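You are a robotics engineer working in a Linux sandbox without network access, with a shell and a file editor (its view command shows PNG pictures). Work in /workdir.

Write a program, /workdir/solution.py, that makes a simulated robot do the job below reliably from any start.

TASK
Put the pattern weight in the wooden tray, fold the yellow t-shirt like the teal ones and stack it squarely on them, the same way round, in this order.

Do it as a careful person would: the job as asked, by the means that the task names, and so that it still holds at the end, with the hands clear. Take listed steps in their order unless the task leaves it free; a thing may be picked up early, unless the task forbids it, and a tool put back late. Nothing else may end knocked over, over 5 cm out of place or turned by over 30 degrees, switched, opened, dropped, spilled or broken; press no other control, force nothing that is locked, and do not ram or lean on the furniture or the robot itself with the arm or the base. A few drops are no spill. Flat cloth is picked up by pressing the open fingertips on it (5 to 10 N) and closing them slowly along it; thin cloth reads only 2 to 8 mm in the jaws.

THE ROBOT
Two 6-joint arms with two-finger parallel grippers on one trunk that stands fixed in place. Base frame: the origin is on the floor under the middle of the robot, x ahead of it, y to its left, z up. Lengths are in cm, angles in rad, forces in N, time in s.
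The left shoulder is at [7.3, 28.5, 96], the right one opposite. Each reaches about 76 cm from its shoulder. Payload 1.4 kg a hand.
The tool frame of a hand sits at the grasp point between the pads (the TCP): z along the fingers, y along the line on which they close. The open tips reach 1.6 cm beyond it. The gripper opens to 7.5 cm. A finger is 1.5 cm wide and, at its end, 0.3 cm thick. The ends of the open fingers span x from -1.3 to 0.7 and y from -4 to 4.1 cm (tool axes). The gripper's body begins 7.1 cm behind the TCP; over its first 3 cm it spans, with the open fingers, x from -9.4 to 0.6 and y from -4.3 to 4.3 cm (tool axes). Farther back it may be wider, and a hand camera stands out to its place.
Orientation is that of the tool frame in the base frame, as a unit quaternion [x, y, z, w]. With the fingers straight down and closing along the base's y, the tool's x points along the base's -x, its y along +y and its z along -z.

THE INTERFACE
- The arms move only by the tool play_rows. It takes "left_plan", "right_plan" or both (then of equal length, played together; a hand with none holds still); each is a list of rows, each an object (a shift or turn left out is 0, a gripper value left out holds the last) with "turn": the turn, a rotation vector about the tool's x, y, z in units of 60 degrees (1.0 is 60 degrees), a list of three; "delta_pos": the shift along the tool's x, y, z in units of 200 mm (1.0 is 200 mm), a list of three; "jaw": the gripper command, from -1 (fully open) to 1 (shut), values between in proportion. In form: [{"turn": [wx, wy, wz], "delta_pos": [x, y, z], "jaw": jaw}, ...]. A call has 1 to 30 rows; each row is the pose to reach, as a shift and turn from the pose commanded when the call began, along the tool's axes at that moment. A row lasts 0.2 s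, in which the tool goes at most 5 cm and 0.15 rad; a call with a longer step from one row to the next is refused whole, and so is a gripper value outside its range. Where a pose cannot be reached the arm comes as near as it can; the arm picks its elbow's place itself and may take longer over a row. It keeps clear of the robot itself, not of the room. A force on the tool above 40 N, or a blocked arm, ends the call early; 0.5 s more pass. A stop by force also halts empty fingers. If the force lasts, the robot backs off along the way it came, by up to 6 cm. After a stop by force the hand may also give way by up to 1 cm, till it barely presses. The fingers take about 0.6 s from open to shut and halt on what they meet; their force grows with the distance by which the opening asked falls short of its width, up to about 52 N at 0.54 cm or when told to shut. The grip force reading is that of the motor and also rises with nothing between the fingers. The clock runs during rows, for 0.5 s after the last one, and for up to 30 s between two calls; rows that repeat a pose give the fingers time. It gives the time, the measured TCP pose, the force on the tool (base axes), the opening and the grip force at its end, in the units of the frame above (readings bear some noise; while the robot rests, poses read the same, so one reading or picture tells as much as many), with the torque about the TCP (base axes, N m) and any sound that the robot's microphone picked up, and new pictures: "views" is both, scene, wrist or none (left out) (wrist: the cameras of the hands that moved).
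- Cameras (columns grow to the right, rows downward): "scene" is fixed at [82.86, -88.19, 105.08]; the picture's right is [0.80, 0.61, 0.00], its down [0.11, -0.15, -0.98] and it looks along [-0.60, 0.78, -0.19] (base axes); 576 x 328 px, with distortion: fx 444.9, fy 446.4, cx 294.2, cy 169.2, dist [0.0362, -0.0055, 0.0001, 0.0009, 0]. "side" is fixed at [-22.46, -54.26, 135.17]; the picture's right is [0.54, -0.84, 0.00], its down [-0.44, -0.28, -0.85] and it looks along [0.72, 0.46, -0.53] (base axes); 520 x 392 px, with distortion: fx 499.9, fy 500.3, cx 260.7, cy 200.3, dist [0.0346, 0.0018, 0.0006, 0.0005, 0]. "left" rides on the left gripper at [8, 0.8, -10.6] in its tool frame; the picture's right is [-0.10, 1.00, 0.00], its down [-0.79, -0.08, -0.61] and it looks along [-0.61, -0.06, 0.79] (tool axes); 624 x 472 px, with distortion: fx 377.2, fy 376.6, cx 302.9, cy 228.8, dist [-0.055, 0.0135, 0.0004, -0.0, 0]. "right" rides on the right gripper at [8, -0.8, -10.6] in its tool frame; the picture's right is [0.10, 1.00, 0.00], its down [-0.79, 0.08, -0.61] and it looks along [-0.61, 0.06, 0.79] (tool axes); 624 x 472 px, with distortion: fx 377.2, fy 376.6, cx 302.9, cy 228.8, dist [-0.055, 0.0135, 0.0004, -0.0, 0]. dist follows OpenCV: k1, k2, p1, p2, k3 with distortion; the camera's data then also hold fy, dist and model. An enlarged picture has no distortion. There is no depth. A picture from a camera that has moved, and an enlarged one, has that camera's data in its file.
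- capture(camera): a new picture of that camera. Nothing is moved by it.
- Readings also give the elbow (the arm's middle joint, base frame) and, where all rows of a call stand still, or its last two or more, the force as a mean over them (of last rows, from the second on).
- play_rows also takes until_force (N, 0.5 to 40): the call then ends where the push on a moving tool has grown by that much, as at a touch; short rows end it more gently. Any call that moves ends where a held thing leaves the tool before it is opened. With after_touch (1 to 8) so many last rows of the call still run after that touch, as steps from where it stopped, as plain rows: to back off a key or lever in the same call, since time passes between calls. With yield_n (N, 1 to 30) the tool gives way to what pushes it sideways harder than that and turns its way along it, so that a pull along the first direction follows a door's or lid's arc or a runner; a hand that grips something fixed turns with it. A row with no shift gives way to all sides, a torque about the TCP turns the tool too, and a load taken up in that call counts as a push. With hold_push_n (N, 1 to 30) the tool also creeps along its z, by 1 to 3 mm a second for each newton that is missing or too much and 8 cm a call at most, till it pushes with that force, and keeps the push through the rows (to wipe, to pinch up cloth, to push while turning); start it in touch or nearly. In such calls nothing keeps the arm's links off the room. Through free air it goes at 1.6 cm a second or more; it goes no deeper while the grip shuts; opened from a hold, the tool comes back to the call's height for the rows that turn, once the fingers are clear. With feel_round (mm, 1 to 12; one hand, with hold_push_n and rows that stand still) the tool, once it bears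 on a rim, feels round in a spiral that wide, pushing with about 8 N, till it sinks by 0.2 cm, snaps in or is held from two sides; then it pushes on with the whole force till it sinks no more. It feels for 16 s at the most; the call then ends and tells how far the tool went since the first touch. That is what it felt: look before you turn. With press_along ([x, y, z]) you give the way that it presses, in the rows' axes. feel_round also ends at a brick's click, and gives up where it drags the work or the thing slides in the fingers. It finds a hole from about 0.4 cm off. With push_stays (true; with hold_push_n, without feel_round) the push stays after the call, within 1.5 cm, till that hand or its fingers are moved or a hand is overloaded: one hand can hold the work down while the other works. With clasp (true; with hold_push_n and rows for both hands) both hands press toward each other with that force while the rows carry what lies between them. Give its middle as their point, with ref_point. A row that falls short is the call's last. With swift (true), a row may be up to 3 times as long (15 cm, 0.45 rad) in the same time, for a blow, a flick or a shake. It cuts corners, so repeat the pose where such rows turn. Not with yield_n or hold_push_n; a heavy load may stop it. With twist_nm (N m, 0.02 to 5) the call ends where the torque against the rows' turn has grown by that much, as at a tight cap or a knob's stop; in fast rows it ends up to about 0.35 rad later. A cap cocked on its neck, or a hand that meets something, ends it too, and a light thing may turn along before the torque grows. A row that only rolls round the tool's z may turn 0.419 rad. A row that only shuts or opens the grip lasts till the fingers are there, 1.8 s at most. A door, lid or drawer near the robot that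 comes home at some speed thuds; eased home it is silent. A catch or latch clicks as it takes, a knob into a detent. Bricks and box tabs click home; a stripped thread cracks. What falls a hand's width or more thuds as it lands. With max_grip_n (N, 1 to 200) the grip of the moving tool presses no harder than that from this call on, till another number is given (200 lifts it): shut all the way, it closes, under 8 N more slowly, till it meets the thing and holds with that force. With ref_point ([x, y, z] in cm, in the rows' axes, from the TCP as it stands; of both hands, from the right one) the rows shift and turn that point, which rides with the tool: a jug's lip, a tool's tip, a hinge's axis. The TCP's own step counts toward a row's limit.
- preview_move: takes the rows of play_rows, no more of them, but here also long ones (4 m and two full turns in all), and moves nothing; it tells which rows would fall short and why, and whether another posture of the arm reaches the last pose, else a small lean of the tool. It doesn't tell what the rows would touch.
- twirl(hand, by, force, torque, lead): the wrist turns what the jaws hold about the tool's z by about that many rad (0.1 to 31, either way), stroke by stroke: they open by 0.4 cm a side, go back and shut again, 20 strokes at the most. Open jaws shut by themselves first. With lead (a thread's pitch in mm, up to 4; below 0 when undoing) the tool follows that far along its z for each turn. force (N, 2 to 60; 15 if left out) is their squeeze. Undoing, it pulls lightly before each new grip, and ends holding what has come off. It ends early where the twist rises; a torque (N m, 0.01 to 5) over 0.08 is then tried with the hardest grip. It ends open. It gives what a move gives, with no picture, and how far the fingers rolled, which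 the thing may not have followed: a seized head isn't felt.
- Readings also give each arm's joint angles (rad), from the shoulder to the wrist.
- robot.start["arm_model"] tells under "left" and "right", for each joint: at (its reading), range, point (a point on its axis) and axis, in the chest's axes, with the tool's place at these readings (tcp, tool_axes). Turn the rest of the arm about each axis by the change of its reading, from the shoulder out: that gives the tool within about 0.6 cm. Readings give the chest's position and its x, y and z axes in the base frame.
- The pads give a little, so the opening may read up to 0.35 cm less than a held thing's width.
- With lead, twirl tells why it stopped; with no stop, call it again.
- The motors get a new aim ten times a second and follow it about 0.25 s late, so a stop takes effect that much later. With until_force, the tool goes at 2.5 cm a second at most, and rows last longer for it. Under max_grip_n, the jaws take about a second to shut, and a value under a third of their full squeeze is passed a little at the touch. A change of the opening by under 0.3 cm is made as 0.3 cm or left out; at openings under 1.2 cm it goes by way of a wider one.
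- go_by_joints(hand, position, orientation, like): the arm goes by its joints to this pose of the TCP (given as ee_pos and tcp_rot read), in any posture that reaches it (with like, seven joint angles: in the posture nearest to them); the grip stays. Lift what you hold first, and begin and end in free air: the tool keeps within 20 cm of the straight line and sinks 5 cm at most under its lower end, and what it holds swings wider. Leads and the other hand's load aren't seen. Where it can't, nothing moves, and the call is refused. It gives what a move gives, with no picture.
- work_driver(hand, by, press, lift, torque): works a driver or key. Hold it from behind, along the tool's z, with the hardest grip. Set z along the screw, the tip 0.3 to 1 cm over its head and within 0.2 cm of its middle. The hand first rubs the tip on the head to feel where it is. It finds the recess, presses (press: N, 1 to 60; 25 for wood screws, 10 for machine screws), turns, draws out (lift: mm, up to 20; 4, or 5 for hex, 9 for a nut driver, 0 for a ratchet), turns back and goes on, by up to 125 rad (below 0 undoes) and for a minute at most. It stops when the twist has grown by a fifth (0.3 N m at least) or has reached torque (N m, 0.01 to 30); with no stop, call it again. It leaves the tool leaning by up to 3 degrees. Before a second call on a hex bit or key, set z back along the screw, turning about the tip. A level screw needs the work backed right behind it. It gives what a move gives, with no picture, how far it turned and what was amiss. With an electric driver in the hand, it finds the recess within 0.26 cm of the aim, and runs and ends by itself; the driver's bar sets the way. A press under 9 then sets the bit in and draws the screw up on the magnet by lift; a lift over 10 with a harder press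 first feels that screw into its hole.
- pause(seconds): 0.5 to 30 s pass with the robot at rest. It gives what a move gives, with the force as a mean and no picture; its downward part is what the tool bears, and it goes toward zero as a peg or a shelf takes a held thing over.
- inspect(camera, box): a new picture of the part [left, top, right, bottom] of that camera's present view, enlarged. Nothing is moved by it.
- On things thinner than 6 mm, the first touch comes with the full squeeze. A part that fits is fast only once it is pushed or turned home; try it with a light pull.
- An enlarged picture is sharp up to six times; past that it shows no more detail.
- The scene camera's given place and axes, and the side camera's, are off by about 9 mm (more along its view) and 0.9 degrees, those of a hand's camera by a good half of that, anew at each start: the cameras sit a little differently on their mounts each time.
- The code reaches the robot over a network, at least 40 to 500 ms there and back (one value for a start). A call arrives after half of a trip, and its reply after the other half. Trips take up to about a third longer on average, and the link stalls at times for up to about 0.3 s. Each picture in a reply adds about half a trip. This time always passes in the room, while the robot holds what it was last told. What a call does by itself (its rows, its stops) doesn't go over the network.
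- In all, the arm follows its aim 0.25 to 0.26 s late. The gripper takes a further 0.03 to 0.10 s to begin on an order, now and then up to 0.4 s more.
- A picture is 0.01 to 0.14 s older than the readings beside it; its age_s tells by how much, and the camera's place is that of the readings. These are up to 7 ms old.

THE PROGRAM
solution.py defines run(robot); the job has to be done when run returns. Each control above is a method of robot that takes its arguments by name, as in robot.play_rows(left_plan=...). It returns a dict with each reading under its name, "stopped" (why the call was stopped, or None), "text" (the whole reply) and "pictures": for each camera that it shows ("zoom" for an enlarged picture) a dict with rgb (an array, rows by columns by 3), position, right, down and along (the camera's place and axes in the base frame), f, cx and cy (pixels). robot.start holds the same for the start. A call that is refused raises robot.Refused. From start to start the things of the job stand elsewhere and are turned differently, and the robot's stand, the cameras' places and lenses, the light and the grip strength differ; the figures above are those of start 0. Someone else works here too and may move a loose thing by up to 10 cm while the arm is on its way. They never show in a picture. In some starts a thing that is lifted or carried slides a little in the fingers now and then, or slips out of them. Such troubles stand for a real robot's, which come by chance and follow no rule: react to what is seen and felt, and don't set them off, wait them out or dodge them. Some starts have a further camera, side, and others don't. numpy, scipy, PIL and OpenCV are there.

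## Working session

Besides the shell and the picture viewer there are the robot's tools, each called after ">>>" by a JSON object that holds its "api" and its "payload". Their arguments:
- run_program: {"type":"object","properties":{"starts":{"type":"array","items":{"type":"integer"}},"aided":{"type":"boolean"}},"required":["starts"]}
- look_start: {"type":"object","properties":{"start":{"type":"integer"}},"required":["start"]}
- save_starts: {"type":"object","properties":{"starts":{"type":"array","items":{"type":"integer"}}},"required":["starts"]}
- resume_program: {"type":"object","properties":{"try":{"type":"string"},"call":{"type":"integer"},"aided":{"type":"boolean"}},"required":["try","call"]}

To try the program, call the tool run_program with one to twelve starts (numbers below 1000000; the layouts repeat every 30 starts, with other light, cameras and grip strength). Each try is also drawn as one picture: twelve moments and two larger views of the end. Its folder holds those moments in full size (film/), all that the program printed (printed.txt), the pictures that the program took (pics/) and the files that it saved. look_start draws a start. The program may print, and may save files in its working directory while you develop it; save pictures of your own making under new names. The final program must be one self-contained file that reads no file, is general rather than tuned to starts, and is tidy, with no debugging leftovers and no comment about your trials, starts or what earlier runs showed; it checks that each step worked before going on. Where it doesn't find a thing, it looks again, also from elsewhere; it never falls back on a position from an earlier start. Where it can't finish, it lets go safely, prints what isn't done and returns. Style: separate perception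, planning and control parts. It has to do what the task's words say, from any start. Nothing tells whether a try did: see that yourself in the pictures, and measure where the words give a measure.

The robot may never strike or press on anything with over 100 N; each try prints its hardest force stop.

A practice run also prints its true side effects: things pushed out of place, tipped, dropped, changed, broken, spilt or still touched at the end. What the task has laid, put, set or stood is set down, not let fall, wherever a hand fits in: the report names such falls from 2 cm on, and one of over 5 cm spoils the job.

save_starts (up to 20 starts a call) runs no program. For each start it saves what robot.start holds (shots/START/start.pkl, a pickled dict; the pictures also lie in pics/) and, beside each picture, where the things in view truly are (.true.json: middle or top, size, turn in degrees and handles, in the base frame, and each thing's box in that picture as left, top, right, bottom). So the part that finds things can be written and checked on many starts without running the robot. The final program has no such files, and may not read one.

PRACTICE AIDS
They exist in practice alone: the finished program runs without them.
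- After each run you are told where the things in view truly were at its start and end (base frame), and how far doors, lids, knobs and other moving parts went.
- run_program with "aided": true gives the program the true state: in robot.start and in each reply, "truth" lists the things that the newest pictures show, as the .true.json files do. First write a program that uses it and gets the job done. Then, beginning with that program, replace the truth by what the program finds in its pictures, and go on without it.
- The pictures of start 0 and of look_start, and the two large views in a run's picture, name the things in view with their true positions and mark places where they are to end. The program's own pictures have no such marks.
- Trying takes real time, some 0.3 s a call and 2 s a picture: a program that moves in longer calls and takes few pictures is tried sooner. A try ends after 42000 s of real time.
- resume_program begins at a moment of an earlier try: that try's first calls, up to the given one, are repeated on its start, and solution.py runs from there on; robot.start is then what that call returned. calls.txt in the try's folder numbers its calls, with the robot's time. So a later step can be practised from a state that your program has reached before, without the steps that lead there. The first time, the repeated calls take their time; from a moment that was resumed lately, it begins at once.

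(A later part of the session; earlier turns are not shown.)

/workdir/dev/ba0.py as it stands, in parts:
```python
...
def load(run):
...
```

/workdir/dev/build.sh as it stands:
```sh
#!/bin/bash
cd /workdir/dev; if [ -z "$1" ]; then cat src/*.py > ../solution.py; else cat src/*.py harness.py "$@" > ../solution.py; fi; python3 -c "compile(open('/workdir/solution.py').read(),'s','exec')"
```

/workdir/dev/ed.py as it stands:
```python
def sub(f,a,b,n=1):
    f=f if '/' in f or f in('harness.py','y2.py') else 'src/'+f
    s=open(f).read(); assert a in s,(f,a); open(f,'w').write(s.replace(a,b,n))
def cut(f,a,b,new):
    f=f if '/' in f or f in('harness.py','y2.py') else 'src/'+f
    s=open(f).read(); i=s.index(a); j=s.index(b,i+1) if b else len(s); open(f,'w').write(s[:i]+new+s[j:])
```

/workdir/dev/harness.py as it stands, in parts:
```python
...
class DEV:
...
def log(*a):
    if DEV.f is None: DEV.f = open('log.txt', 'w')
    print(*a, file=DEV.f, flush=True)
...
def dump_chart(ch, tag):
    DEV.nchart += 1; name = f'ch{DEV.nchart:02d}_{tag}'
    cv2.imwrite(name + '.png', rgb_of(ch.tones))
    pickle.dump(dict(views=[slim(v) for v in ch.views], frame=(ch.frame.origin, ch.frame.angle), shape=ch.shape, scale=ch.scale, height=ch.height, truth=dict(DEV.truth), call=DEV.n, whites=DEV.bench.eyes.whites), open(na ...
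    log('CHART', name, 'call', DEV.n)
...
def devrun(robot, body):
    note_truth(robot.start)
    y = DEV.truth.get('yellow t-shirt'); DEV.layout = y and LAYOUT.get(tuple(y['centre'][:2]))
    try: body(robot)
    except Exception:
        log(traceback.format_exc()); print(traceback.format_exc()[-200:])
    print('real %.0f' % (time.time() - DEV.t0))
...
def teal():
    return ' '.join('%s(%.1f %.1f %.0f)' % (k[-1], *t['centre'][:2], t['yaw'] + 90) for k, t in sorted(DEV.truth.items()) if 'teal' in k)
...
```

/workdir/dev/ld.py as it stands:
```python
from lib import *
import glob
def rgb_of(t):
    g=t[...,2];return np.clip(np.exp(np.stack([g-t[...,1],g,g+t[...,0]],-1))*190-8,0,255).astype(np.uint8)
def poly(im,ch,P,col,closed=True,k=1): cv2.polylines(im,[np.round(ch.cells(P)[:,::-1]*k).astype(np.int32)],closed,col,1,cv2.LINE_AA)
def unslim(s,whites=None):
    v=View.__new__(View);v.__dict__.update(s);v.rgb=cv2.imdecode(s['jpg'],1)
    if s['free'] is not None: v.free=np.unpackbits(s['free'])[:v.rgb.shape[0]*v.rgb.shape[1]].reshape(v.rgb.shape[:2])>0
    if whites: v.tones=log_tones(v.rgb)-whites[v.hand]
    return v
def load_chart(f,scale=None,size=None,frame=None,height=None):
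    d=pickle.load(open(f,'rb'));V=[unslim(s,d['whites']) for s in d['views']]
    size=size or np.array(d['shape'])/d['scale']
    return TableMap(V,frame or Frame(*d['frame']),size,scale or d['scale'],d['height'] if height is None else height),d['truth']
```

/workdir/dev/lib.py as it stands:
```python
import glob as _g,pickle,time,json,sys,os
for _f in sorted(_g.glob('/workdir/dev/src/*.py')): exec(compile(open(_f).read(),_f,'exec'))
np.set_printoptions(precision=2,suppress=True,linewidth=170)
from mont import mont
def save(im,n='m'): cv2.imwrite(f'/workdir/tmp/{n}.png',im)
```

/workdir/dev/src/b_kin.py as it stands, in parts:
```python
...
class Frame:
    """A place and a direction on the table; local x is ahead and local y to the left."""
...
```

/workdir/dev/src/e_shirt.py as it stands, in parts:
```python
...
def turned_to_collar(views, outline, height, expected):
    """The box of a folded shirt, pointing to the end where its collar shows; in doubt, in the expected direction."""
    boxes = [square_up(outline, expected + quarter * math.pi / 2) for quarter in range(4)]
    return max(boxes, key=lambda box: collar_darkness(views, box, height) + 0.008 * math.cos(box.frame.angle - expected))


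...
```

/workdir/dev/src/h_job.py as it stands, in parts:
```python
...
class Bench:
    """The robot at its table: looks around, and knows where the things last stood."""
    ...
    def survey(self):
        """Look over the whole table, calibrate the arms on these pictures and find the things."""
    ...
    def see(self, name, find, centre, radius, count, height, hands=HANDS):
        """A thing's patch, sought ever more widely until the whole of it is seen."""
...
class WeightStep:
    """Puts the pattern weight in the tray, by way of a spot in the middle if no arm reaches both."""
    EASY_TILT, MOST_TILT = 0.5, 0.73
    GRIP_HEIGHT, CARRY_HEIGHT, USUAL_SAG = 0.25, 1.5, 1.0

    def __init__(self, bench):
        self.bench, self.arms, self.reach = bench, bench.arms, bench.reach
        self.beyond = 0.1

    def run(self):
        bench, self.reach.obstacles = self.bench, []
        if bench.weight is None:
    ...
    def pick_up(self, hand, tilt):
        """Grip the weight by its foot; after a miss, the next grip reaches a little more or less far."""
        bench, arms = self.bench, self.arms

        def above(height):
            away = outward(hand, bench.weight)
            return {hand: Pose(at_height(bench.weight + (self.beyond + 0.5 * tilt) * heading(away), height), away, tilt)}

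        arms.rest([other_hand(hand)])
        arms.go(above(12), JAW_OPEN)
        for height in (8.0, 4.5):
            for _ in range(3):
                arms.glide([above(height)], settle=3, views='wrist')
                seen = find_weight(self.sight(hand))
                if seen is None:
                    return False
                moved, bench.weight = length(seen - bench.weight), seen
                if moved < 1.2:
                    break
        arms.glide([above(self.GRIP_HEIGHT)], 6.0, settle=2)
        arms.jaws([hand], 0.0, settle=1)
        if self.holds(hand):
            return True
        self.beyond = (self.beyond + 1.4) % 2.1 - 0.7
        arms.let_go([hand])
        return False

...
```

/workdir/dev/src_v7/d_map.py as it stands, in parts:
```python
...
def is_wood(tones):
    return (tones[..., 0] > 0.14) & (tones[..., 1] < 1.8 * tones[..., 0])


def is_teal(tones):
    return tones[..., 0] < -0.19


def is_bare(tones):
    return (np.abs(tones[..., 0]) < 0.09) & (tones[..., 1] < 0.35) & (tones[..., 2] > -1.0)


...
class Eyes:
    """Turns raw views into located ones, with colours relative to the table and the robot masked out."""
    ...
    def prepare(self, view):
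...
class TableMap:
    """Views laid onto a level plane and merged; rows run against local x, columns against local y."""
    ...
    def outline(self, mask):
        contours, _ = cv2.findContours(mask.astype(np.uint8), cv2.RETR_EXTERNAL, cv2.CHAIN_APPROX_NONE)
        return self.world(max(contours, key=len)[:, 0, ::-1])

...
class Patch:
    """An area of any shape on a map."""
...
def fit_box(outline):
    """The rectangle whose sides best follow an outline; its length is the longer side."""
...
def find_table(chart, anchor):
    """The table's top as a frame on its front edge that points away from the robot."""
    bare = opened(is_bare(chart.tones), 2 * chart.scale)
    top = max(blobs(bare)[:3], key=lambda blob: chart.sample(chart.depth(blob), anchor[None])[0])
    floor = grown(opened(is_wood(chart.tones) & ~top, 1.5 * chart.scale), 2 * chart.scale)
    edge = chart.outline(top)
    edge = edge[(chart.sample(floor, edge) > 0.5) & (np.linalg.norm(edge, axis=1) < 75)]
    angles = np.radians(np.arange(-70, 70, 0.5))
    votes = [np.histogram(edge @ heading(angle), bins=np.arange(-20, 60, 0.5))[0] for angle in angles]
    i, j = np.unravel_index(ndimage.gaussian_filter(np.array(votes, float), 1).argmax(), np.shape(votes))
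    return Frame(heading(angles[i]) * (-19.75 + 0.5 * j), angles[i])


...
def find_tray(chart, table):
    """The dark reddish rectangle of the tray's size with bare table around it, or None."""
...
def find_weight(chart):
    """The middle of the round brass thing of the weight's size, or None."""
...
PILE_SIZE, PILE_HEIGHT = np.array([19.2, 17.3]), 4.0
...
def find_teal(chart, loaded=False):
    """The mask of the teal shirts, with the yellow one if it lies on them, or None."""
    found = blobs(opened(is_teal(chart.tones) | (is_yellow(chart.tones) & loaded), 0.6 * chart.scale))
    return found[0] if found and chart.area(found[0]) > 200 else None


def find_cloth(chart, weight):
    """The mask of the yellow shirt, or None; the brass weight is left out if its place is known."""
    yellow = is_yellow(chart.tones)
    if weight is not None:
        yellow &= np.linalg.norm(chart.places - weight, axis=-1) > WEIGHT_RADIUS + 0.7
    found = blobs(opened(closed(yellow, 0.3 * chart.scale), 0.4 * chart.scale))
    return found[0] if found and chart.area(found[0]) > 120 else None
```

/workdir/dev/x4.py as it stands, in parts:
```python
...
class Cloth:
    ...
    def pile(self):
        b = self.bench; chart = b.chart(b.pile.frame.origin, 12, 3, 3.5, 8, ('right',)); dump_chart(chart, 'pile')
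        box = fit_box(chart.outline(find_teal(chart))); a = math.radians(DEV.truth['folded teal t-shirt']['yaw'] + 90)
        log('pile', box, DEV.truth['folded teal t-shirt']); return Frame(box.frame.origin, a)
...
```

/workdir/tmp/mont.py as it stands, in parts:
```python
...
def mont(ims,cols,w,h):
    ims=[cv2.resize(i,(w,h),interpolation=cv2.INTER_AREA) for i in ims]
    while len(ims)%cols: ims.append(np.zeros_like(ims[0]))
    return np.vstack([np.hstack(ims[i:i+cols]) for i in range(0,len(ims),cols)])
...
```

>>> {"api": "save_starts", "payload": {"starts": [139,140,141,142,143,144,145,146,147,148,149,150,151,152,153,154,155,156,157,158]}}

```text
shots/139: start.pkl, pics/000_scene.true.json, pics/000_right.true.json, pics/000_left.true.json, pics/000_side.true.json
shots/140: start.pkl, pics/000_scene.true.json, pics/000_right.true.json, pics/000_left.true.json, pics/000_side.true.json
shots/141: start.pkl, pics/000_scene.true.json, pics/000_right.true.json, pics/000_left.true.json, pics/000_side.true.json
shots/142: start.pkl, pics/000_scene.true.json, pics/000_right.true.json, pics/000_left.true.json, pics/000_side.true.json
shots/143: start.pkl, pics/000_scene.true.json, pics/000_right.true.json, pics/000_left.true.json, pics/000_side.true.json
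shots/144: start.pkl, pics/000_scene.true.json, pics/000_right.true.json, pics/000_left.true.json, pics/000_side.true.json
shots/145: start.pkl, pics/000_scene.true.json, pics/000_right.true.json, pics/000_left.true.json, pics/000_side.true.json
shots/146: start.pkl, pics/000_scene.true.json, pics/000_right.true.json, pics/000_left.true.json, pics/000_side.true.json
shots/147: start.pkl, pics/000_scene.true.json, pics/000_right.true.json, pics/000_left.true.json, pics/000_side.true.json
shots/148: start.pkl, pics/000_scene.true.json, pics/000_right.true.json, pics/000_left.true.json, pics/000_side.true.json
shots/149: start.pkl, pics/000_scene.true.json, pics/000_right.true.json, pics/000_left.true.json, pics/000_side.true.json
shots/150: start.pkl, pics/000_scene.true.json, pics/000_right.true.json, pics/000_left.true.json, pics/000_side.true.json
shots/151: start.pkl, pics/000_scene.true.json, pics/000_right.true.json, pics/000_left.true.json, pics/000_side.true.json
shots/152: start.pkl, pics/000_scene.true.json, pics/000_right.true.json, pics/000_left.true.json, pics/000_side.true.json
shots/153: start.pkl, pics/000_scene.true.json, pics/000_right.true.json, pics/000_left.true.json, pics/000_side.true.json
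shots/154: start.pkl, pics/000_scene.true.json, pics/000_right.true.json, pics/000_left.true.json, pics/000_side.true.json
shots/155: start.pkl, pics/000_scene.true.json, pics/000_right.true.json, pics/000_left.true.json, pics/000_side.true.json
shots/156: start.pkl, pics/000_scene.true.json, pics/000_right.true.json, pics/000_left.true.json, pics/000_side.true.json
shots/157: start.pkl, pics/000_scene.true.json, pics/000_right.true.json, pics/000_left.true.json, pics/000_side.true.json
shots/158: start.pkl, pics/000_scene.true.json, pics/000_right.true.json, pics/000_left.true.json, pics/000_side.true.json
```

```bash
cd /workdir/dev; cat > t34.py <<'E'
from ld import *
ks=[83]+list(range(100,159))
ims=[cv2.imread(f'../shots/{k}/pics/000_scene.png')[130:328,90:480] for k in ks]
cv2.imwrite('/workdir/tmp/m.png',mont([cv2.resize(i,(180,92),interpolation=cv2.INTER_AREA) for i in ims],8,180,92,[str(k) for k in ks]))
E
python3 t34.py
```

```text
(no output)
```

View /workdir/tmp/m.png

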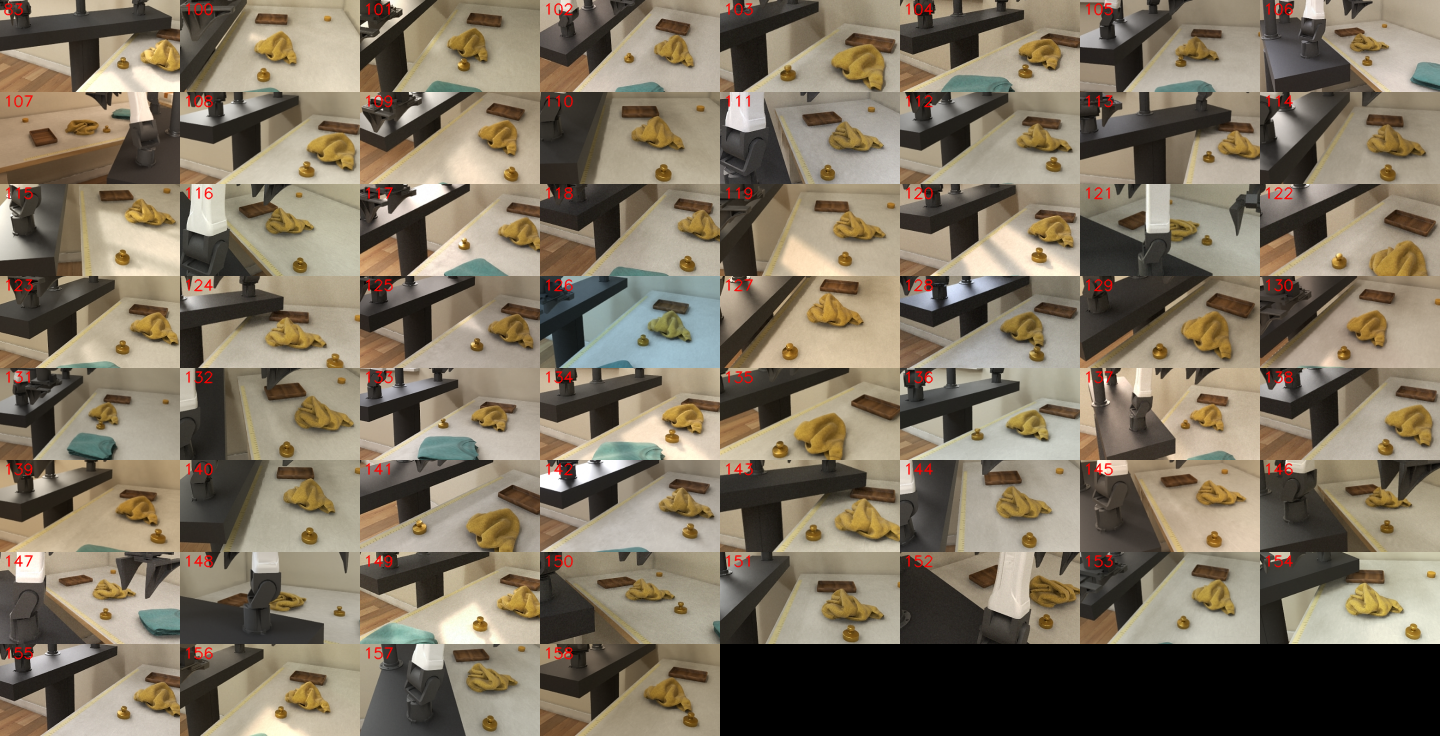

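```bash
cd /workdir/dev; sed -n '1,/^def is_bare/p' src/d_map.py; sed -n '/^def disc/,/^def find_table/p' src/d_map.py | sed -n '/^def weighted_median/,/^class Patch/p'; sed -n '/^def find_weight/,$p' src/d_map.py; sed -n '/^class Eyes/,$p' src/c_calib.py | grep -n -i -A3 "white"; grep -n "^def \|^class " src/d_map.py | tr '\n' ' '
```

```text
# ======================================================================================
# Perception: the table seen from above, and the things on it
# ======================================================================================

def log_tones(rgb):
    """Per pixel: redness, yellowness and brightness, as logarithms."""
    red, green, blue = np.moveaxis(np.log(rgb.astype(np.float32) + 8), -1, 0)
    return np.stack([red - green, green - blue, green], -1)


def table_tone(views, gripper):
    """The commonest light colour in one camera's views, which is the table's."""
    pixels = np.vstack([view.rgb[::4, ::4][~gripper[::4, ::4]] for view in views])
    tones = log_tones(pixels[(pixels.max(1) < 250) & (pixels[:, 1] > 0.6 * np.median(pixels[:, 1]))])
    counts, reds, yellows = np.histogram2d(tones[:, 0], tones[:, 1], bins=100, range=[[-0.5, 0.7]] * 2)
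    i, j = np.unravel_index(ndimage.gaussian_filter(counts, 1.5).argmax(), counts.shape)
    return np.median(tones[np.abs(tones[:, :2] - (reds[i], yellows[j])).max(1) < 0.05], axis=0)


def is_yellow(tones):
    red, yellow = tones[..., 0], tones[..., 1]
    return (yellow > 0.3) & (yellow > 1.8 * red) & ((yellow > 0.42) | (red > 0.085))


def is_wood(tones):
    return (tones[..., 0] > 0.14) & (tones[..., 1] < 1.8 * tones[..., 0])


def is_teal(tones):
    return tones[..., 0] < -0.19


def is_bare(tones):
def weighted_median(values, weights):
    order = np.argsort(values, axis=0)
    share = np.cumsum(np.take_along_axis(weights, order, 0), axis=0)
    middle = np.argmax(share >= share[-1] / 2, axis=0)[None]
    return np.take_along_axis(values, np.take_along_axis(order, middle, 0), 0)[0]


@dataclass
class Box:
    """A rectangle on the table: its middle and direction, and its length and width."""
    frame: Frame
    size: np.ndarray

    def corners(self):
        return self.frame.world(np.array([[1, 1], [1, -1], [-1, -1], [-1, 1]]) * self.size / 2)

    def distance(self, places):
        beyond = np.abs(self.frame.local(places)) - self.size / 2
        return np.linalg.norm(np.maximum(beyond, 0), axis=-1) + np.minimum(beyond.max(-1), 0)


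class Patch:
def find_weight(chart):
    """The middle of the round brass thing of the weight's size, or None."""
    red, yellow = chart.tones[..., 0], chart.tones[..., 1]
    brass = closed(is_yellow(chart.tones), 0.4 * chart.scale).astype(np.float32)
    reach = int(4 * chart.scale)
    radius = np.linalg.norm(np.indices((2 * reach + 1,) * 2) - reach, axis=0) / chart.scale

    def ring(image, inner, outer):
        band = ((radius >= inner) & (radius < outer)).astype(np.float32)
        return cv2.filter2D(image, -1, band / band.sum())

    rim = ring(brass, WEIGHT_RADIUS - 0.6, WEIGHT_RADIUS)
    score = rim + 0.5 * ring(brass, 0, WEIGHT_RADIUS - 0.6) - ring(brass, WEIGHT_RADIUS + 0.1, WEIGHT_RADIUS + 0.9)
    score[(ring(red + 0.5 * yellow, 0, 2.0) < 0.4) | (rim < 0.6)] = 0
    while score.max() > 0.95:
        place = chart.world(np.array(np.unravel_index(score.argmax(), score.shape)))
        if gloss(chart.views, place) > 0.29:
            return place
        score[np.linalg.norm(chart.places - place, axis=-1) < 2 * WEIGHT_RADIUS] = 0
    return None


def gloss(views, place):
    """How steeply the brightness changes around this place: much on turned brass, little on matt things."""
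    chart = TableMap(views, Frame(place, 0.0), (5, 5), 8, 1.0)
    inner = np.linalg.norm(chart.places - place, axis=-1) < 1.7
    slopes = [chart.scale * np.hypot(*np.gradient(layer[..., 2]))[inner].mean()
              for layer, weight in zip(chart.layers, chart.weights) if weight[inner].min() > 0]
    return np.median(slopes) if slopes else 0.0


PILE_SIZE, PILE_HEIGHT = np.array([19.2, 17.3]), 4.0


def square_up(outline, angle):
    """The rectangle round an outline whose length lies about in this direction."""
    box = fit_box(outline)
    frame = Frame(box.frame.origin, angle + wrap(box.frame.angle - angle, math.pi / 2))
    low, high = np.percentile(frame.local(outline), [2, 98], axis=0)
    return Box(Frame(frame.world((low + high) / 2), frame.angle), high - low)


def find_teal(chart, loaded=False):
    """The mask of the teal shirts, with the yellow one if it lies on them, or None."""
    found = blobs(opened(is_teal(chart.tones) | (is_yellow(chart.tones) & loaded), 0.6 * chart.scale))
    return found[0] if found and chart.area(found[0]) > 200 else None


def find_cloth(chart, weight):
    """The mask of the yellow shirt, or None; the brass weight is left out if its place is known."""
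    yellow = is_yellow(chart.tones)
    if weight is not None:
        yellow &= np.linalg.norm(chart.places - weight, axis=-1) > WEIGHT_RADIUS + 0.7
    found = blobs(opened(closed(yellow, 0.3 * chart.scale), 0.4 * chart.scale))
    return found[0] if found and chart.area(found[0]) > 120 else None
7:def log_tones(rgb): 13:def table_tone(views, gripper): 22:def is_yellow(tones): 27:def is_wood(tones): 31:def is_teal(tones): 35:def is_bare(tones): 39:def disc(radius): 44:def opened(mask, radius): 48:def closed(mask, radius): 52:def grown(mask, radius): 56:def blobs(mask): 63:class Eyes: 86:class TableMap: 135:def weighted_median(values, weights): 143:class Box: 156:class Patch: 189:def fit_box(outline): 204:def find_table(chart, anchor): 220:def find_tray(chart, table): 238:def find_weight(chart): 260:def gloss(views, place): 272:def square_up(outline, angle): 280:def find_teal(chart, loaded=False): 286:def find_cloth(chart, weight): 
```

```bash
cd /workdir/dev; sed -n '63,134p' src/d_map.py; python3 - <<'E'
from ed import *
# weight: lower after a grip above the foot
sub('h_job.py','GRIP_HEIGHT, CARRY_HEIGHT, USUAL_SAG = 0.25, 1.5, 1.0','CARRY_HEIGHT, USUAL_SAG = 1.5, 1.0')
sub('h_job.py','self.beyond = 0.1\n','self.beyond, self.height = 0.1, 0.1\n')
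sub('h_job.py','above(self.GRIP_HEIGHT)','above(self.height)')
sub('h_job.py','self.beyond = (self.beyond + 1.4) % 2.1 - 0.7','self.beyond, self.height = (self.beyond + 1.4) % 2.1 - 0.7, max(self.height - 0.5, -0.9)')
sub('h_job.py','the next grip reaches a little more or less far.','the next grip is lower and reaches a little more or less far.')
E
cat > y8.py <<'E'
def body(robot):
    b = Bench(robot); b.survey()
    _c = Bench.chart
    def chart(self, *a, **k): c = _c(self, *a, **k); dump_chart(c, 'w'); return c
    Bench.chart = chart
    _s = WeightStep.sight
    def sight(self, h): c = _s(self, h); dump_chart(c, 'sight'); return c
    WeightStep.sight = sight
    patch = b.see('the teal pile', find_teal, b.pile.frame.origin, 15, 3, PILE_HEIGHT - 1)
    p = turned_to_collar(patch.chart.views, patch.outline, PILE_HEIGHT, b.table.angle); log('PILE', p.frame.origin, round(math.degrees(p.frame.angle)), p.size, teal())
    DEV.cap = 260
    WeightStep(b).run()
def run(robot): devrun(robot, body)
E
./build.sh y8.py
```

```text
class Eyes:
    """Turns raw views into located ones, with colours relative to the table and the robot masked out."""

    def __init__(self, views):
        self.models, self.grippers, self.misfit = calibrate(views)
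        self.whites = {hand: table_tone([view for view in views if view.hand == hand], self.grippers[hand])
                       for hand in HANDS}
        self.mounts = {view.hand: self.models[view.hand].mount(view) for view in views}
        self.lenses = {view.hand: view.lens for view in views}

    def prepare(self, view):
        self.models[view.hand].locate(view)
        view.tones = log_tones(view.rgb) - self.whites[view.hand]
        hidden = grown(self.grippers[view.hand], 7).astype(np.uint8)
        other = other_hand(view.hand)
        for centre, radius in zip(arm_balls(other, view.other_q + self.models[other].offset), BALL_RADII):
            ahead = (centre - view.place) @ view.axes[:, 2]
            if ahead > radius:
                cv2.circle(hidden, view.project(centre).astype(int).tolist(), int(view.lens[0, 0] * (radius + 2) / ahead), 1, -1)
        view.free = hidden == 0
        return view


class TableMap:
    """Views laid onto a level plane and merged; rows run against local x, columns against local y."""

    def __init__(self, views, frame, size, scale, height):
        self.views, self.frame, self.scale, self.height = views, frame, scale, height
        self.shape = int(size[0] * scale), int(size[1] * scale)
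        self.places = self.world(np.moveaxis(np.indices(self.shape), 0, -1))
        points = np.dstack([self.places, np.full(self.shape, TABLE_Z + height)])
        self.layers, self.weights = map(np.array, zip(*(self.lay(view, points) for view in views)))
        self.seen = self.weights.sum(0) > 0
        self.tones = np.dstack([weighted_median(self.layers[..., k], self.weights) for k in range(3)])
        self.tones[~self.seen] = (0, 0, -3)

    @staticmethod
    def lay(view, points):
        pixels = view.project(points).astype(np.float32)
        distance = np.linalg.norm(points - view.place, axis=-1)
        steep = (view.place[2] - points[..., 2]) / distance
        free = cv2.remap(view.free.astype(np.uint8), pixels, None, cv2.INTER_NEAREST)
        weight = free * np.clip(steep - 0.45, 0, 1) ** 2 * 50 / distance
        return cv2.remap(view.tones, pixels, None, cv2.INTER_LINEAR), weight.astype(np.float32)

    def world(self, cells):
        return self.frame.world((np.array(self.shape) / 2 - cells) / self.scale)

    def cells(self, places):
        return np.array(self.shape) / 2 - self.frame.local(places) * self.scale

    def sample(self, image, places):
        cells = np.moveaxis(self.cells(places), -1, 0)
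        return ndimage.map_coordinates(image.astype(np.float32), cells, order=1, mode='nearest')

    def area(self, mask):
        return mask.sum() / self.scale ** 2

    def depth(self, mask):
        """The distance from the mask's outline, positive inside it."""
        inside, outside = (cv2.distanceTransform(m.astype(np.uint8), cv2.DIST_L2, 0) for m in (mask, ~mask))
        return np.where(mask, inside - 0.5, 0.5 - outside) / self.scale

    def outline(self, mask):
        contours, _ = cv2.findContours(mask.astype(np.uint8), cv2.RETR_EXTERNAL, cv2.CHAIN_APPROX_NONE)
        return self.world(max(contours, key=len)[:, 0, ::-1])

    def covered(self, frame, size):
        """The cells within a rectangle."""
        return (np.abs(frame.local(self.places)) <= np.array(size) / 2).all(-1)
```

>>> {"api": "run_program", "payload": {"starts": [107,115,119,120,126,134,139,149,156,127,54,109], "aided": true}}

```text
start 107: the program ran to its end; ended at 206 s after 70 calls; force stops 0; side effects: none; picture: runs/043_start107/film.png
truly, at the start (base frame, cm): pattern weight middle [33.3, -19.8, 75.8], turned -114.0 degrees; wooden tray top [65.4, 1.8, 74.5], turned 45.0 degrees; yellow t-shirt middle [47.7, -18.1, 76.4], its own corners (two of the hem, then the upper outer ends) [[48.6, -15.4, 74.2], [50.1, -9.4, 74.3], [51.9, -10.7, 74.4], [46.9, -25.2, 74.1]], the middle of its top edge [58.1, -12.2, 74.2], 26% lying open; folded teal t-shirt middle [27.6, -53.8, 77.0], turned -96.0 degrees; folded teal t-shirt middle [27.6, -53.7, 75.0], turned -99.0 degrees; wooden tray middle [65.4, 1.8, 75.1], turned -135.0 degrees
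truly, at the end (base frame, cm): pattern weight middle [62.6, 4.9, 76.3], turned -70.0 degrees; wooden tray top [65.4, 1.8, 74.5], turned 45.0 degrees; yellow t-shirt middle [47.7, -18.1, 76.4], its own corners (two of the hem, then the upper outer ends) [[48.6, -15.4, 74.2], [50.1, -9.4, 74.3], [51.9, -10.7, 74.4], [46.9, -25.2, 74.1]], the middle of its top edge [58.1, -12.2, 74.2], 26% lying open; wooden tray middle [65.4, 1.8, 75.1], turned -135.0 degrees
real 189

start 115: the program ran to its end; ended at 144 s after 53 calls; force stops 0; side effects: none; picture: runs/043_start115/film.png
truly, at the start (base frame, cm): pattern weight middle [36.4, -32.6, 75.8], turned -33.0 degrees; wooden tray top [45.0, 22.5, 74.5], turned 90.0 degrees; yellow t-shirt middle [53.9, -4.4, 76.4], its own corners (two of the hem, then the upper outer ends) [[52.1, -2.3, 74.2], [47.7, 1.9, 74.3], [49.7, 2.9, 74.4], [59.7, -8.7, 74.1]], the middle of its top edge [54.0, 7.6, 74.2], 26% lying open; wooden tray middle [45.0, 22.5, 75.1], turned -90.0 degrees
truly, at the end (base frame, cm): pattern weight middle [43.9, 22.5, 76.3], turned 54.0 degrees; wooden tray top [45.0, 22.5, 74.5], turned 90.0 degrees; yellow t-shirt middle [53.9, -4.4, 76.4], its own corners (two of the hem, then the upper outer ends) [[52.1, -2.3, 74.2], [47.7, 1.9, 74.3], [49.7, 2.9, 74.4], [59.7, -8.7, 74.1]], the middle of its top edge [54.0, 7.6, 74.2], 26% lying open; wooden tray middle [45.0, 22.5, 75.1], turned -90.0 degrees; folded teal t-shirt middle [57.0, -53.0, 77.0], turned -91.0 degrees
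real 133

start 119: the program ran to its end; ended at 134 s after 53 calls; force stops 0; side effects: none; picture: runs/043_start119/film.png
truly, at the start (base frame, cm): pattern weight middle [54.9, -30.9, 75.8], turned -31.0 degrees; wooden tray top [50.0, 17.5, 74.5], turned 90.0 degrees; yellow t-shirt middle [60.3, -8.5, 76.4], its own corners (two of the hem, then the upper outer ends) [[57.9, -7.0, 74.2], [52.5, -4.1, 74.3], [54.2, -2.6, 74.4], [67.0, -11.1, 74.1]], the middle of its top edge [57.1, 3.1, 74.2], 26% lying open; folded teal t-shirt middle [43.7, -55.6, 77.0], turned -78.0 degrees; folded teal t-shirt middle [44.1, -54.6, 75.0], turned -80.0 degrees; wooden tray middle [50.0, 17.5, 75.1], turned -90.0 degrees
truly, at the end (base frame, cm): pattern weight middle [49.6, 17.8, 76.3], turned 41.0 degrees; wooden tray top [50.0, 17.5, 74.5], turned 90.0 degrees; yellow t-shirt middle [60.3, -8.5, 76.4], its own corners (two of the hem, then the upper outer ends) [[57.9, -7.0, 74.2], [52.5, -4.1, 74.3], [54.2, -2.6, 74.4], [67.0, -11.1, 74.1]], the middle of its top edge [57.1, 3.1, 74.2], 26% lying open; wooden tray middle [50.0, 17.5, 75.1], turned -90.0 degrees; folded teal t-shirt middle [43.7, -55.6, 77.0], turned -78.0 degrees; folded teal t-shirt middle [44.1, -54.6, 75.0], turned -80.0 degrees
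real 124

start 120: the program ran to its end; ended at 130 s after 54 calls; force stops 0; side effects: none; picture: runs/043_start120/film.png
truly, at the start (base frame, cm): pattern weight middle [53.4, -35.1, 75.8], turned -31.0 degrees; wooden tray top [50.0, 12.5, 74.5], turned 90.0 degrees; yellow t-shirt middle [52.6, -12.9, 76.4], its own corners (two of the hem, then the upper outer ends) [[51.4, -10.4, 74.2], [48.3, -5.1, 74.3], [50.5, -4.7, 74.4], [57.0, -18.6, 74.1]], the middle of its top edge [56.0, -1.4, 74.2], 26% lying open; wooden tray middle [50.0, 12.5, 75.1], turned -90.0 degrees; folded teal t-shirt middle [55.7, -61.7, 77.0], turned -116.0 degrees; folded teal t-shirt middle [55.9, -61.5, 75.0], turned -119.0 degrees
truly, at the end (base frame, cm): pattern weight middle [49.1, 12.7, 76.3], turned 41.0 degrees; wooden tray top [50.0, 12.5, 74.5], turned 90.0 degrees; yellow t-shirt middle [52.6, -12.9, 76.4], its own corners (two of the hem, then the upper outer ends) [[51.4, -10.4, 74.2], [48.3, -5.1, 74.3], [50.5, -4.7, 74.4], [57.0, -18.6, 74.1]], the middle of its top edge [56.0, -1.4, 74.2], 26% lying open; wooden tray middle [50.0, 12.5, 75.1], turned -90.0 degrees
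real 125

start 126: the program ran to its end; ended at 94 s after 37 calls; force stops 0; side effects: none; picture: runs/043_start126/film.png
truly, at the start (base frame, cm): pattern weight middle [48.9, -9.1, 75.8], turned -154.0 degrees; wooden tray top [50.0, 32.5, 74.5], turned 90.0 degrees; yellow t-shirt middle [55.1, 7.0, 76.4], its own corners (two of the hem, then the upper outer ends) [[53.2, 9.0, 74.2], [48.6, 13.2, 74.3], [50.7, 14.2, 74.4], [61.0, 2.8, 74.1]], the middle of its top edge [54.9, 19.0, 74.2], 26% lying open; wooden tray middle [50.0, 32.5, 75.1], turned -90.0 degrees; folded teal t-shirt middle [51.3, -36.9, 77.0], turned -126.0 degrees; folded teal t-shirt middle [51.4, -36.5, 75.0], turned -129.0 degrees
truly, at the end (base frame, cm): pattern weight middle [48.9, 32.8, 76.3], turned -108.0 degrees; wooden tray top [50.1, 33.0, 74.5], turned 89.0 degrees; yellow t-shirt middle [55.1, 7.0, 76.4], its own corners (two of the hem, then the upper outer ends) [[53.2, 9.0, 74.2], [48.6, 13.2, 74.3], [50.7, 14.2, 74.4], [61.0, 2.8, 74.1]], the middle of its top edge [54.9, 19.0, 74.2], 26% lying open; wooden tray middle [50.1, 33.0, 75.1], turned -91.0 degrees; folded teal t-shirt middle [51.3, -36.9, 77.0], turned -126.0 degrees; folded teal t-shirt middle [51.4, -36.5, 75.0], turned -129.0 degrees; beeswax middle [84.0, 37.0, 75.1], turned 90.0 degrees
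real 100

start 134: the program ran to its end; ended at 135 s after 53 calls; force stops 0; side effects: none; picture: runs/043_start134/film.png
truly, at the start (base frame, cm): pattern weight middle [52.7, -23.7, 75.8], turned 32.0 degrees; wooden tray top [50.0, 22.5, 74.5], turned 90.0 degrees; yellow t-shirt middle [49.8, -4.9, 76.4], its own corners (two of the hem, then the upper outer ends) [[48.6, -2.4, 74.2], [45.3, 2.9, 74.3], [47.5, 3.3, 74.4], [54.4, -10.4, 74.1]], the middle of its top edge [52.9, 6.7, 74.2], 26% lying open; folded teal t-shirt middle [49.0, -45.0, 77.0], turned -61.0 degrees; folded teal t-shirt middle [49.1, -44.3, 75.0], turned -63.0 degrees; wooden tray middle [50.0, 22.5, 75.1], turned -90.0 degrees
truly, at the end (base frame, cm): pattern weight middle [49.8, 22.9, 76.3], turned 103.0 degrees; wooden tray top [50.0, 22.5, 74.5], turned 90.0 degrees; yellow t-shirt middle [49.8, -4.9, 76.4], its own corners (two of the hem, then the upper outer ends) [[48.6, -2.4, 74.2], [45.3, 2.9, 74.3], [47.5, 3.3, 74.4], [54.4, -10.4, 74.1]], the middle of its top edge [52.9, 6.7, 74.2], 26% lying open; wooden tray middle [50.0, 22.5, 75.1], turned -90.0 degrees; folded teal t-shirt middle [49.0, -45.0, 77.0], turned -61.0 degrees; folded teal t-shirt middle [49.1, -44.3, 75.0], turned -63.0 degrees
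real 127

start 139: the program ran to its end; ended at 125 s after 54 calls; force stops 0; side effects: none; picture: runs/043_start139/film.png
truly, at the start (base frame, cm): pattern weight middle [58.0, -25.7, 75.8], turned 80.0 degrees; wooden tray top [40.0, 22.5, 74.5], turned 90.0 degrees; yellow t-shirt middle [45.9, -5.0, 76.4], its own corners (two of the hem, then the upper outer ends) [[44.5, -2.6, 74.2], [41.1, 2.6, 74.3], [43.4, 3.1, 74.4], [50.5, -10.5, 74.1]], the middle of its top edge [48.6, 6.7, 74.2], 26% lying open; wooden tray middle [40.0, 22.5, 75.1], turned -90.0 degrees; folded teal t-shirt middle [49.5, -50.2, 77.0], turned -85.0 degrees; folded teal t-shirt middle [50.0, -49.5, 75.0], turned -88.0 degrees
truly, at the end (base frame, cm): pattern weight middle [39.9, 22.5, 76.3], turned 159.0 degrees; wooden tray top [40.0, 22.5, 74.5], turned 90.0 degrees; yellow t-shirt middle [45.9, -5.0, 76.4], its own corners (two of the hem, then the upper outer ends) [[44.5, -2.6, 74.2], [41.1, 2.6, 74.3], [43.4, 3.1, 74.4], [50.5, -10.5, 74.1]], the middle of its top edge [48.6, 6.7, 74.2], 26% lying open; wooden tray middle [40.0, 22.5, 75.1], turned -90.0 degrees; folded teal t-shirt middle [49.5, -50.2, 77.0], turned -85.0 degrees; folded teal t-shirt middle [50.0, -49.5, 75.0], turned -88.0 degrees
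real 121

start 149: the program ran to its end; ended at 142 s after 54 calls; force stops 0; side effects: none; picture: runs/043_start149/film.png
truly, at the start (base frame, cm): pattern weight middle [54.9, -30.9, 75.8], turned -31.0 degrees; wooden tray top [50.0, 17.5, 74.5], turned 90.0 degrees; yellow t-shirt middle [60.3, -8.5, 76.4], its own corners (two of the hem, then the upper outer ends) [[57.9, -7.0, 74.2], [52.5, -4.0, 74.3], [54.2, -2.5, 74.4], [67.0, -11.0, 74.1]], the middle of its top edge [57.1, 3.1, 74.2], 26% lying open; folded teal t-shirt middle [43.7, -55.6, 77.0], turned -78.0 degrees; folded teal t-shirt middle [44.1, -54.6, 75.0], turned -80.0 degrees; wooden tray middle [50.0, 17.5, 75.1], turned -90.0 degrees
truly, at the end (base frame, cm): pattern weight middle [49.4, 17.3, 76.3], turned 42.0 degrees; wooden tray top [50.0, 17.5, 74.5], turned 90.0 degrees; yellow t-shirt middle [60.3, -8.5, 76.4], its own corners (two of the hem, then the upper outer ends) [[57.9, -7.0, 74.2], [52.5, -4.0, 74.3], [54.2, -2.5, 74.4], [67.0, -11.0, 74.1]], the middle of its top edge [57.1, 3.1, 74.2], 26% lying open; wooden tray middle [50.0, 17.5, 75.1], turned -90.0 degrees
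real 132

start 156: the program ran to its end; ended at 104 s after 37 calls; force stops 0; side effects: none; picture: runs/043_start156/film.png
truly, at the start (base frame, cm): pattern weight middle [48.9, -9.1, 75.8], turned -154.0 degrees; wooden tray top [50.0, 32.5, 74.5], turned 90.0 degrees; yellow t-shirt middle [55.1, 7.0, 76.4], its own corners (two of the hem, then the upper outer ends) [[53.2, 9.0, 74.2], [48.6, 13.2, 74.3], [50.7, 14.2, 74.4], [61.0, 2.8, 74.1]], the middle of its top edge [54.9, 19.0, 74.2], 26% lying open; wooden tray middle [50.0, 32.5, 75.1], turned -90.0 degrees; folded teal t-shirt middle [51.3, -36.9, 77.0], turned -126.0 degrees; folded teal t-shirt middle [51.4, -36.5, 75.0], turned -129.0 degrees
truly, at the end (base frame, cm): pattern weight middle [48.7, 32.2, 76.3], turned -108.0 degrees; wooden tray top [50.0, 32.5, 74.5], turned 90.0 degrees; yellow t-shirt middle [55.1, 7.0, 76.4], its own corners (two of the hem, then the upper outer ends) [[53.2, 9.0, 74.2], [48.6, 13.2, 74.3], [50.7, 14.2, 74.4], [61.0, 2.8, 74.1]], the middle of its top edge [54.9, 19.0, 74.2], 26% lying open; wooden tray middle [50.0, 32.5, 75.1], turned -90.0 degrees; folded teal t-shirt middle [51.3, -36.9, 77.0], turned -126.0 degrees; folded teal t-shirt middle [51.4, -36.5, 75.0], turned -129.0 degrees
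real 109

start 127: the program ran to its end; ended at 133 s after 54 calls; force stops 0; side effects: none; picture: runs/043_start127/film.png
truly, at the start (base frame, cm): pattern weight middle [27.9, -25.5, 75.8], turned -132.0 degrees; wooden tray top [35.0, 27.5, 74.5], turned 90.0 degrees; yellow t-shirt middle [35.6, -0.3, 76.4], its own corners (two of the hem, then the upper outer ends) [[33.2, 1.1, 74.2], [27.7, 3.8, 74.3], [29.3, 5.4, 74.4], [42.5, -2.6, 74.1]], the middle of its top edge [32.0, 11.1, 74.2], 26% lying open; wooden tray middle [35.0, 27.5, 75.1], turned -90.0 degrees; folded teal t-shirt middle [37.3, -49.0, 77.0], turned -53.0 degrees; folded teal t-shirt middle [37.2, -48.7, 75.0], turned -56.0 degrees
truly, at the end (base frame, cm): pattern weight middle [34.6, 27.6, 76.3], turned -45.0 degrees; wooden tray top [35.0, 27.7, 74.5], turned 90.0 degrees; yellow t-shirt middle [35.6, -0.3, 76.4], its own corners (two of the hem, then the upper outer ends) [[33.2, 1.1, 74.2], [27.7, 3.8, 74.3], [29.3, 5.4, 74.4], [42.5, -2.6, 74.1]], the middle of its top edge [32.0, 11.1, 74.2], 26% lying open; folded teal t-shirt middle [37.3, -49.0, 77.0], turned -53.0 degrees; folded teal t-shirt middle [37.2, -48.7, 75.0], turned -56.0 degrees; wooden tray middle [35.0, 27.7, 75.1], turned -90.0 degrees
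real 127

start 54: the program ran to its end; ended at 131 s after 54 calls; force stops 0; side effects: none; picture: runs/043_start54/film.png
truly, at the start (base frame, cm): pattern weight middle [42.3, -24.1, 75.8], turned -41.0 degrees; wooden tray top [40.0, 22.5, 74.5], turned 90.0 degrees; yellow t-shirt middle [43.2, -4.5, 76.4], its own corners (two of the hem, then the upper outer ends) [[40.9, -2.8, 74.2], [35.6, 0.3, 74.3], [37.4, 1.8, 74.4], [49.8, -7.4, 74.1]], the middle of its top edge [40.6, 7.2, 74.2], 26% lying open; wooden tray middle [40.0, 22.5, 75.1], turned -90.0 degrees
truly, at the end (base frame, cm): pattern weight middle [39.0, 22.4, 76.3], turned 33.0 degrees; wooden tray top [40.0, 22.5, 74.5], turned 90.0 degrees; yellow t-shirt middle [43.2, -4.5, 76.4], its own corners (two of the hem, then the upper outer ends) [[40.9, -2.8, 74.2], [35.6, 0.3, 74.3], [37.4, 1.8, 74.4], [49.8, -7.4, 74.1]], the middle of its top edge [40.6, 7.2, 74.2], 26% lying open; wooden tray middle [40.0, 22.5, 75.1], turned -90.0 degrees
real 118

start 109: the program ran to its end; ended at 142 s after 54 calls; force stops 0; side effects: none; picture: runs/043_start109/film.png
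truly, at the start (base frame, cm): pattern weight middle [58.1, -25.7, 75.8], turned 80.0 degrees; wooden tray top [40.0, 22.5, 74.5], turned 90.0 degrees; yellow t-shirt middle [45.9, -5.0, 76.4], its own corners (two of the hem, then the upper outer ends) [[44.5, -2.5, 74.2], [41.1, 2.6, 74.3], [43.4, 3.1, 74.4], [50.5, -10.4, 74.1]], the middle of its top edge [48.6, 6.7, 74.2], 26% lying open; wooden tray middle [40.0, 22.5, 75.1], turned -90.0 degrees; folded teal t-shirt middle [49.5, -50.1, 77.0], turned -85.0 degrees; folded teal t-shirt middle [50.1, -49.5, 75.0], turned -88.0 degrees
truly, at the end (base frame, cm): pattern weight middle [39.4, 23.1, 76.3], turned 160.0 degrees; wooden tray top [40.0, 22.5, 74.5], turned 90.0 degrees; yellow t-shirt middle [45.9, -5.0, 76.4], its own corners (two of the hem, then the upper outer ends) [[44.5, -2.5, 74.2], [41.1, 2.6, 74.3], [43.4, 3.1, 74.4], [50.5, -10.4, 74.1]], the middle of its top edge [48.6, 6.7, 74.2], 26% lying open; wooden tray middle [40.0, 22.5, 75.1], turned -90.0 degrees; folded teal t-shirt middle [49.5, -50.1, 77.0], turned -85.0 degrees; folded teal t-shirt middle [50.1, -49.5, 75.0], turned -88.0 degrees; beeswax middle [74.0, 27.0, 75.1], turned 90.0 degrees
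real 130
```

```bash
cd /workdir/dev; for d in ../runs/043_start*; do echo ${d#*start} $(grep "^PILE" $d/log.txt | cut -c1-90) $(grep -o "table Frame.*" $d/log.txt | sed 's/[a-zA-Z=(]*//g; s/\.64//' | cut -c1-28) $(grep "pick_up/jaws" $d/log.txt | grep -o "w[0-9.]*\s*$"); done; python3 - <<'E'
from ld import *
ks=[115,120,134,149,156,119,126,107,139]
cv2.imwrite('/workdir/tmp/m.png',mont([cv2.imread(f'/workdir/runs/043_start{k}/survey.png') for k in ks],3,468,288,[str(k) for k in ks]))
E
```

```text
107 PILE [ 25.8 -53.7] -8 [18.9 17.2] t(27.6 -53.8 -6) 0(27.6 -53.7 -9) [ 15.7, -15.7]), -0.7853981 w4.62 w4.66 w4.66
109 PILE [ 49.2 -48.8] 3 [18.2 16.7] t(49.5 -50.1 5) 0(50.1 -49.5 2) [18.2, 0.2]), 0.0087266462 w4.59 w4.59
115 PILE [ 56.3 -52.3] -2 [18.7 16.8] t(57.0 -53.0 -1) 0(57.6 -52.5 -3) [22.2, 0.4]), 0.0174532925 w4.62 w4.64
119 PILE [ 43.3 -55.4] 12 [18.5 17.4] t(43.7 -55.6 12) 0(44.1 -54.6 10) [27.7, 0.2]), 0.0087266462 w4.63 w4.63
120 PILE [ 56.1 -60.3] -27 [18.6 17.1] t(55.7 -61.7 -26) 0(55.9 -61.5 -29) [27.7, 0.5]), 0.0174532925 w4.61 w4.61
126 PILE [ 49.4 -36.8] -37 [18.8 17.1] t(51.3 -36.9 -36) 0(51.4 -36.5 -39) [26.2, -0.2]), -0.008726646 w4.66
127 PILE [ 36.8 -48.2] 37 [18.8 17.2] t(37.3 -49.0 37) 0(37.2 -48.7 34) [14.2, -0.1]), -0.008726646 w4.69 w4.67
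134 PILE [ 48.5 -44.3] 29 [18.4 16.8] t(49.0 -45.0 29) 0(49.1 -44.3 27) [27.2, 0.5]), 0.0174532925 w4.60 w4.60
139 PILE [ 49.4 -48.9] 3 [18.3 16.8] t(49.5 -50.2 5) 0(50.0 -49.5 2) [18.2, 0.3]), 0.0174532925 w4.67 w4.64
149 PILE [ 43.5 -55.6] 11 [18.7 17.6] t(43.7 -55.6 12) 0(44.1 -54.6 10) [28.2, 0. ]), 0.0)) w4.65 w4.67
156 PILE [ 49. -36.6] -37 [18.6 17. ] t(51.3 -36.9 -36) 0(51.4 -36.5 -39) [26.2, -0.2]), -0.008726646 w4.62
54 PILE [ 44. -50.9] 22 [18. 16.6] t(45.9 -51.3 23) 0(46.2 -50.2 20) [17.2, 0. ]), 0.0)) w4.58 w4.58
```

View /workdir/tmp/m.png

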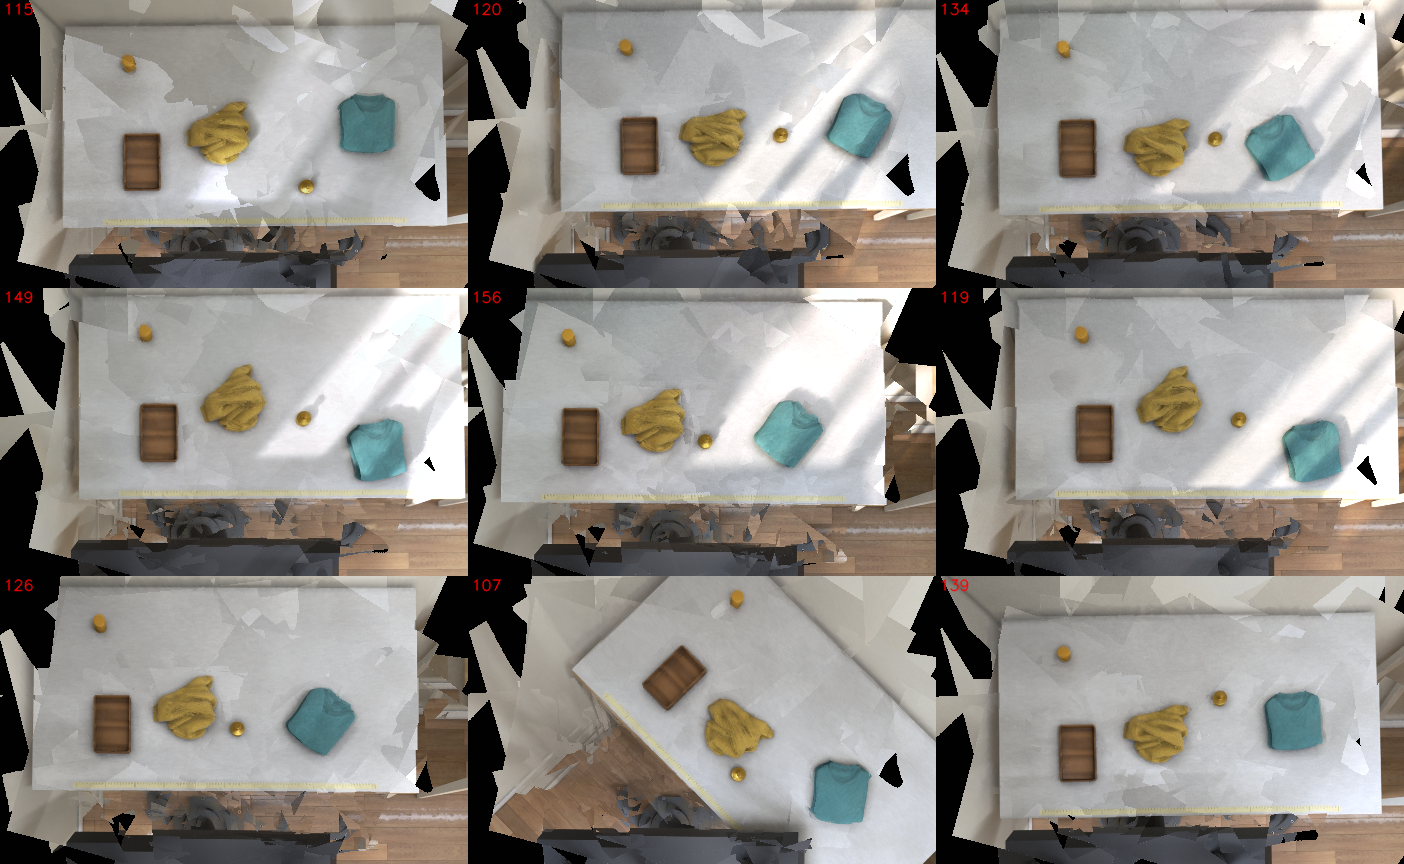

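```bash
cd /workdir/dev; python3 - <<'E'
from ed import *
sub('d_map.py','bins=np.arange(-20, 60, 0.5))','bins=np.arange(6, 60, 0.5))')
sub('d_map.py','(-19.75 + 0.5 * j)','(6.25 + 0.5 * j)')
E
./build.sh y7.py; cat lib.py; cat > t35.py <<'E'
from ld import *
for d in sys.argv[1:]:
    V=[unslim(s) for s in pickle.load(open(f'../runs/{d}/survey.pkl','rb'))]
    e=Eyes(V);ch=TableMap([e.prepare(v) for v in V], Frame(np.array([50.0, -8.0]), 0.0), (96, 156), 3, 1.0)
    w=find_weight(ch);c=Patch(ch,find_cloth(ch,w));t=find_table(ch,c.middle);print(d,w,t,find_tray(ch,t),fit_box(ch.outline(find_teal(ch))),e.whites)
    cv2.imwrite('/workdir/tmp/m.png',mont([cv2.resize(v.rgb[...,::-1],(208,157)) for v in V[1::2]]+[cv2.resize(np.dstack([is_bare(ch.tones),is_teal(ch.tones),is_wood(ch.tones)]).astype(np.uint8)*200,(208,128))],6,208,157,['']*12))
E
python3 t35.py 039_start83
```

```text
import glob as _g,pickle,time,json,sys,os
for _f in sorted(_g.glob('/workdir/dev/src/*.py')): exec(compile(open(_f).read(),_f,'exec'))
np.set_printoptions(precision=2,suppress=True,linewidth=170)
from mont import mont
def save(im,n='m'): cv2.imwrite(f'/workdir/tmp/{n}.png',im)
039_start83 [34.67  9.  ] Frame(origin=array([39.88, 35.28]), angle=np.float64(0.7243116395776468)) None Box(frame=Frame(origin=array([79.86,  0.45]), angle=np.float64(0.7601606811568847)), size=array([67.33, 31.17])) {'left': array([0.06, 0.08, 5.23], dtype=float32), 'right': array([0.22, 0.3 , 5.03], dtype=float32)}
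```

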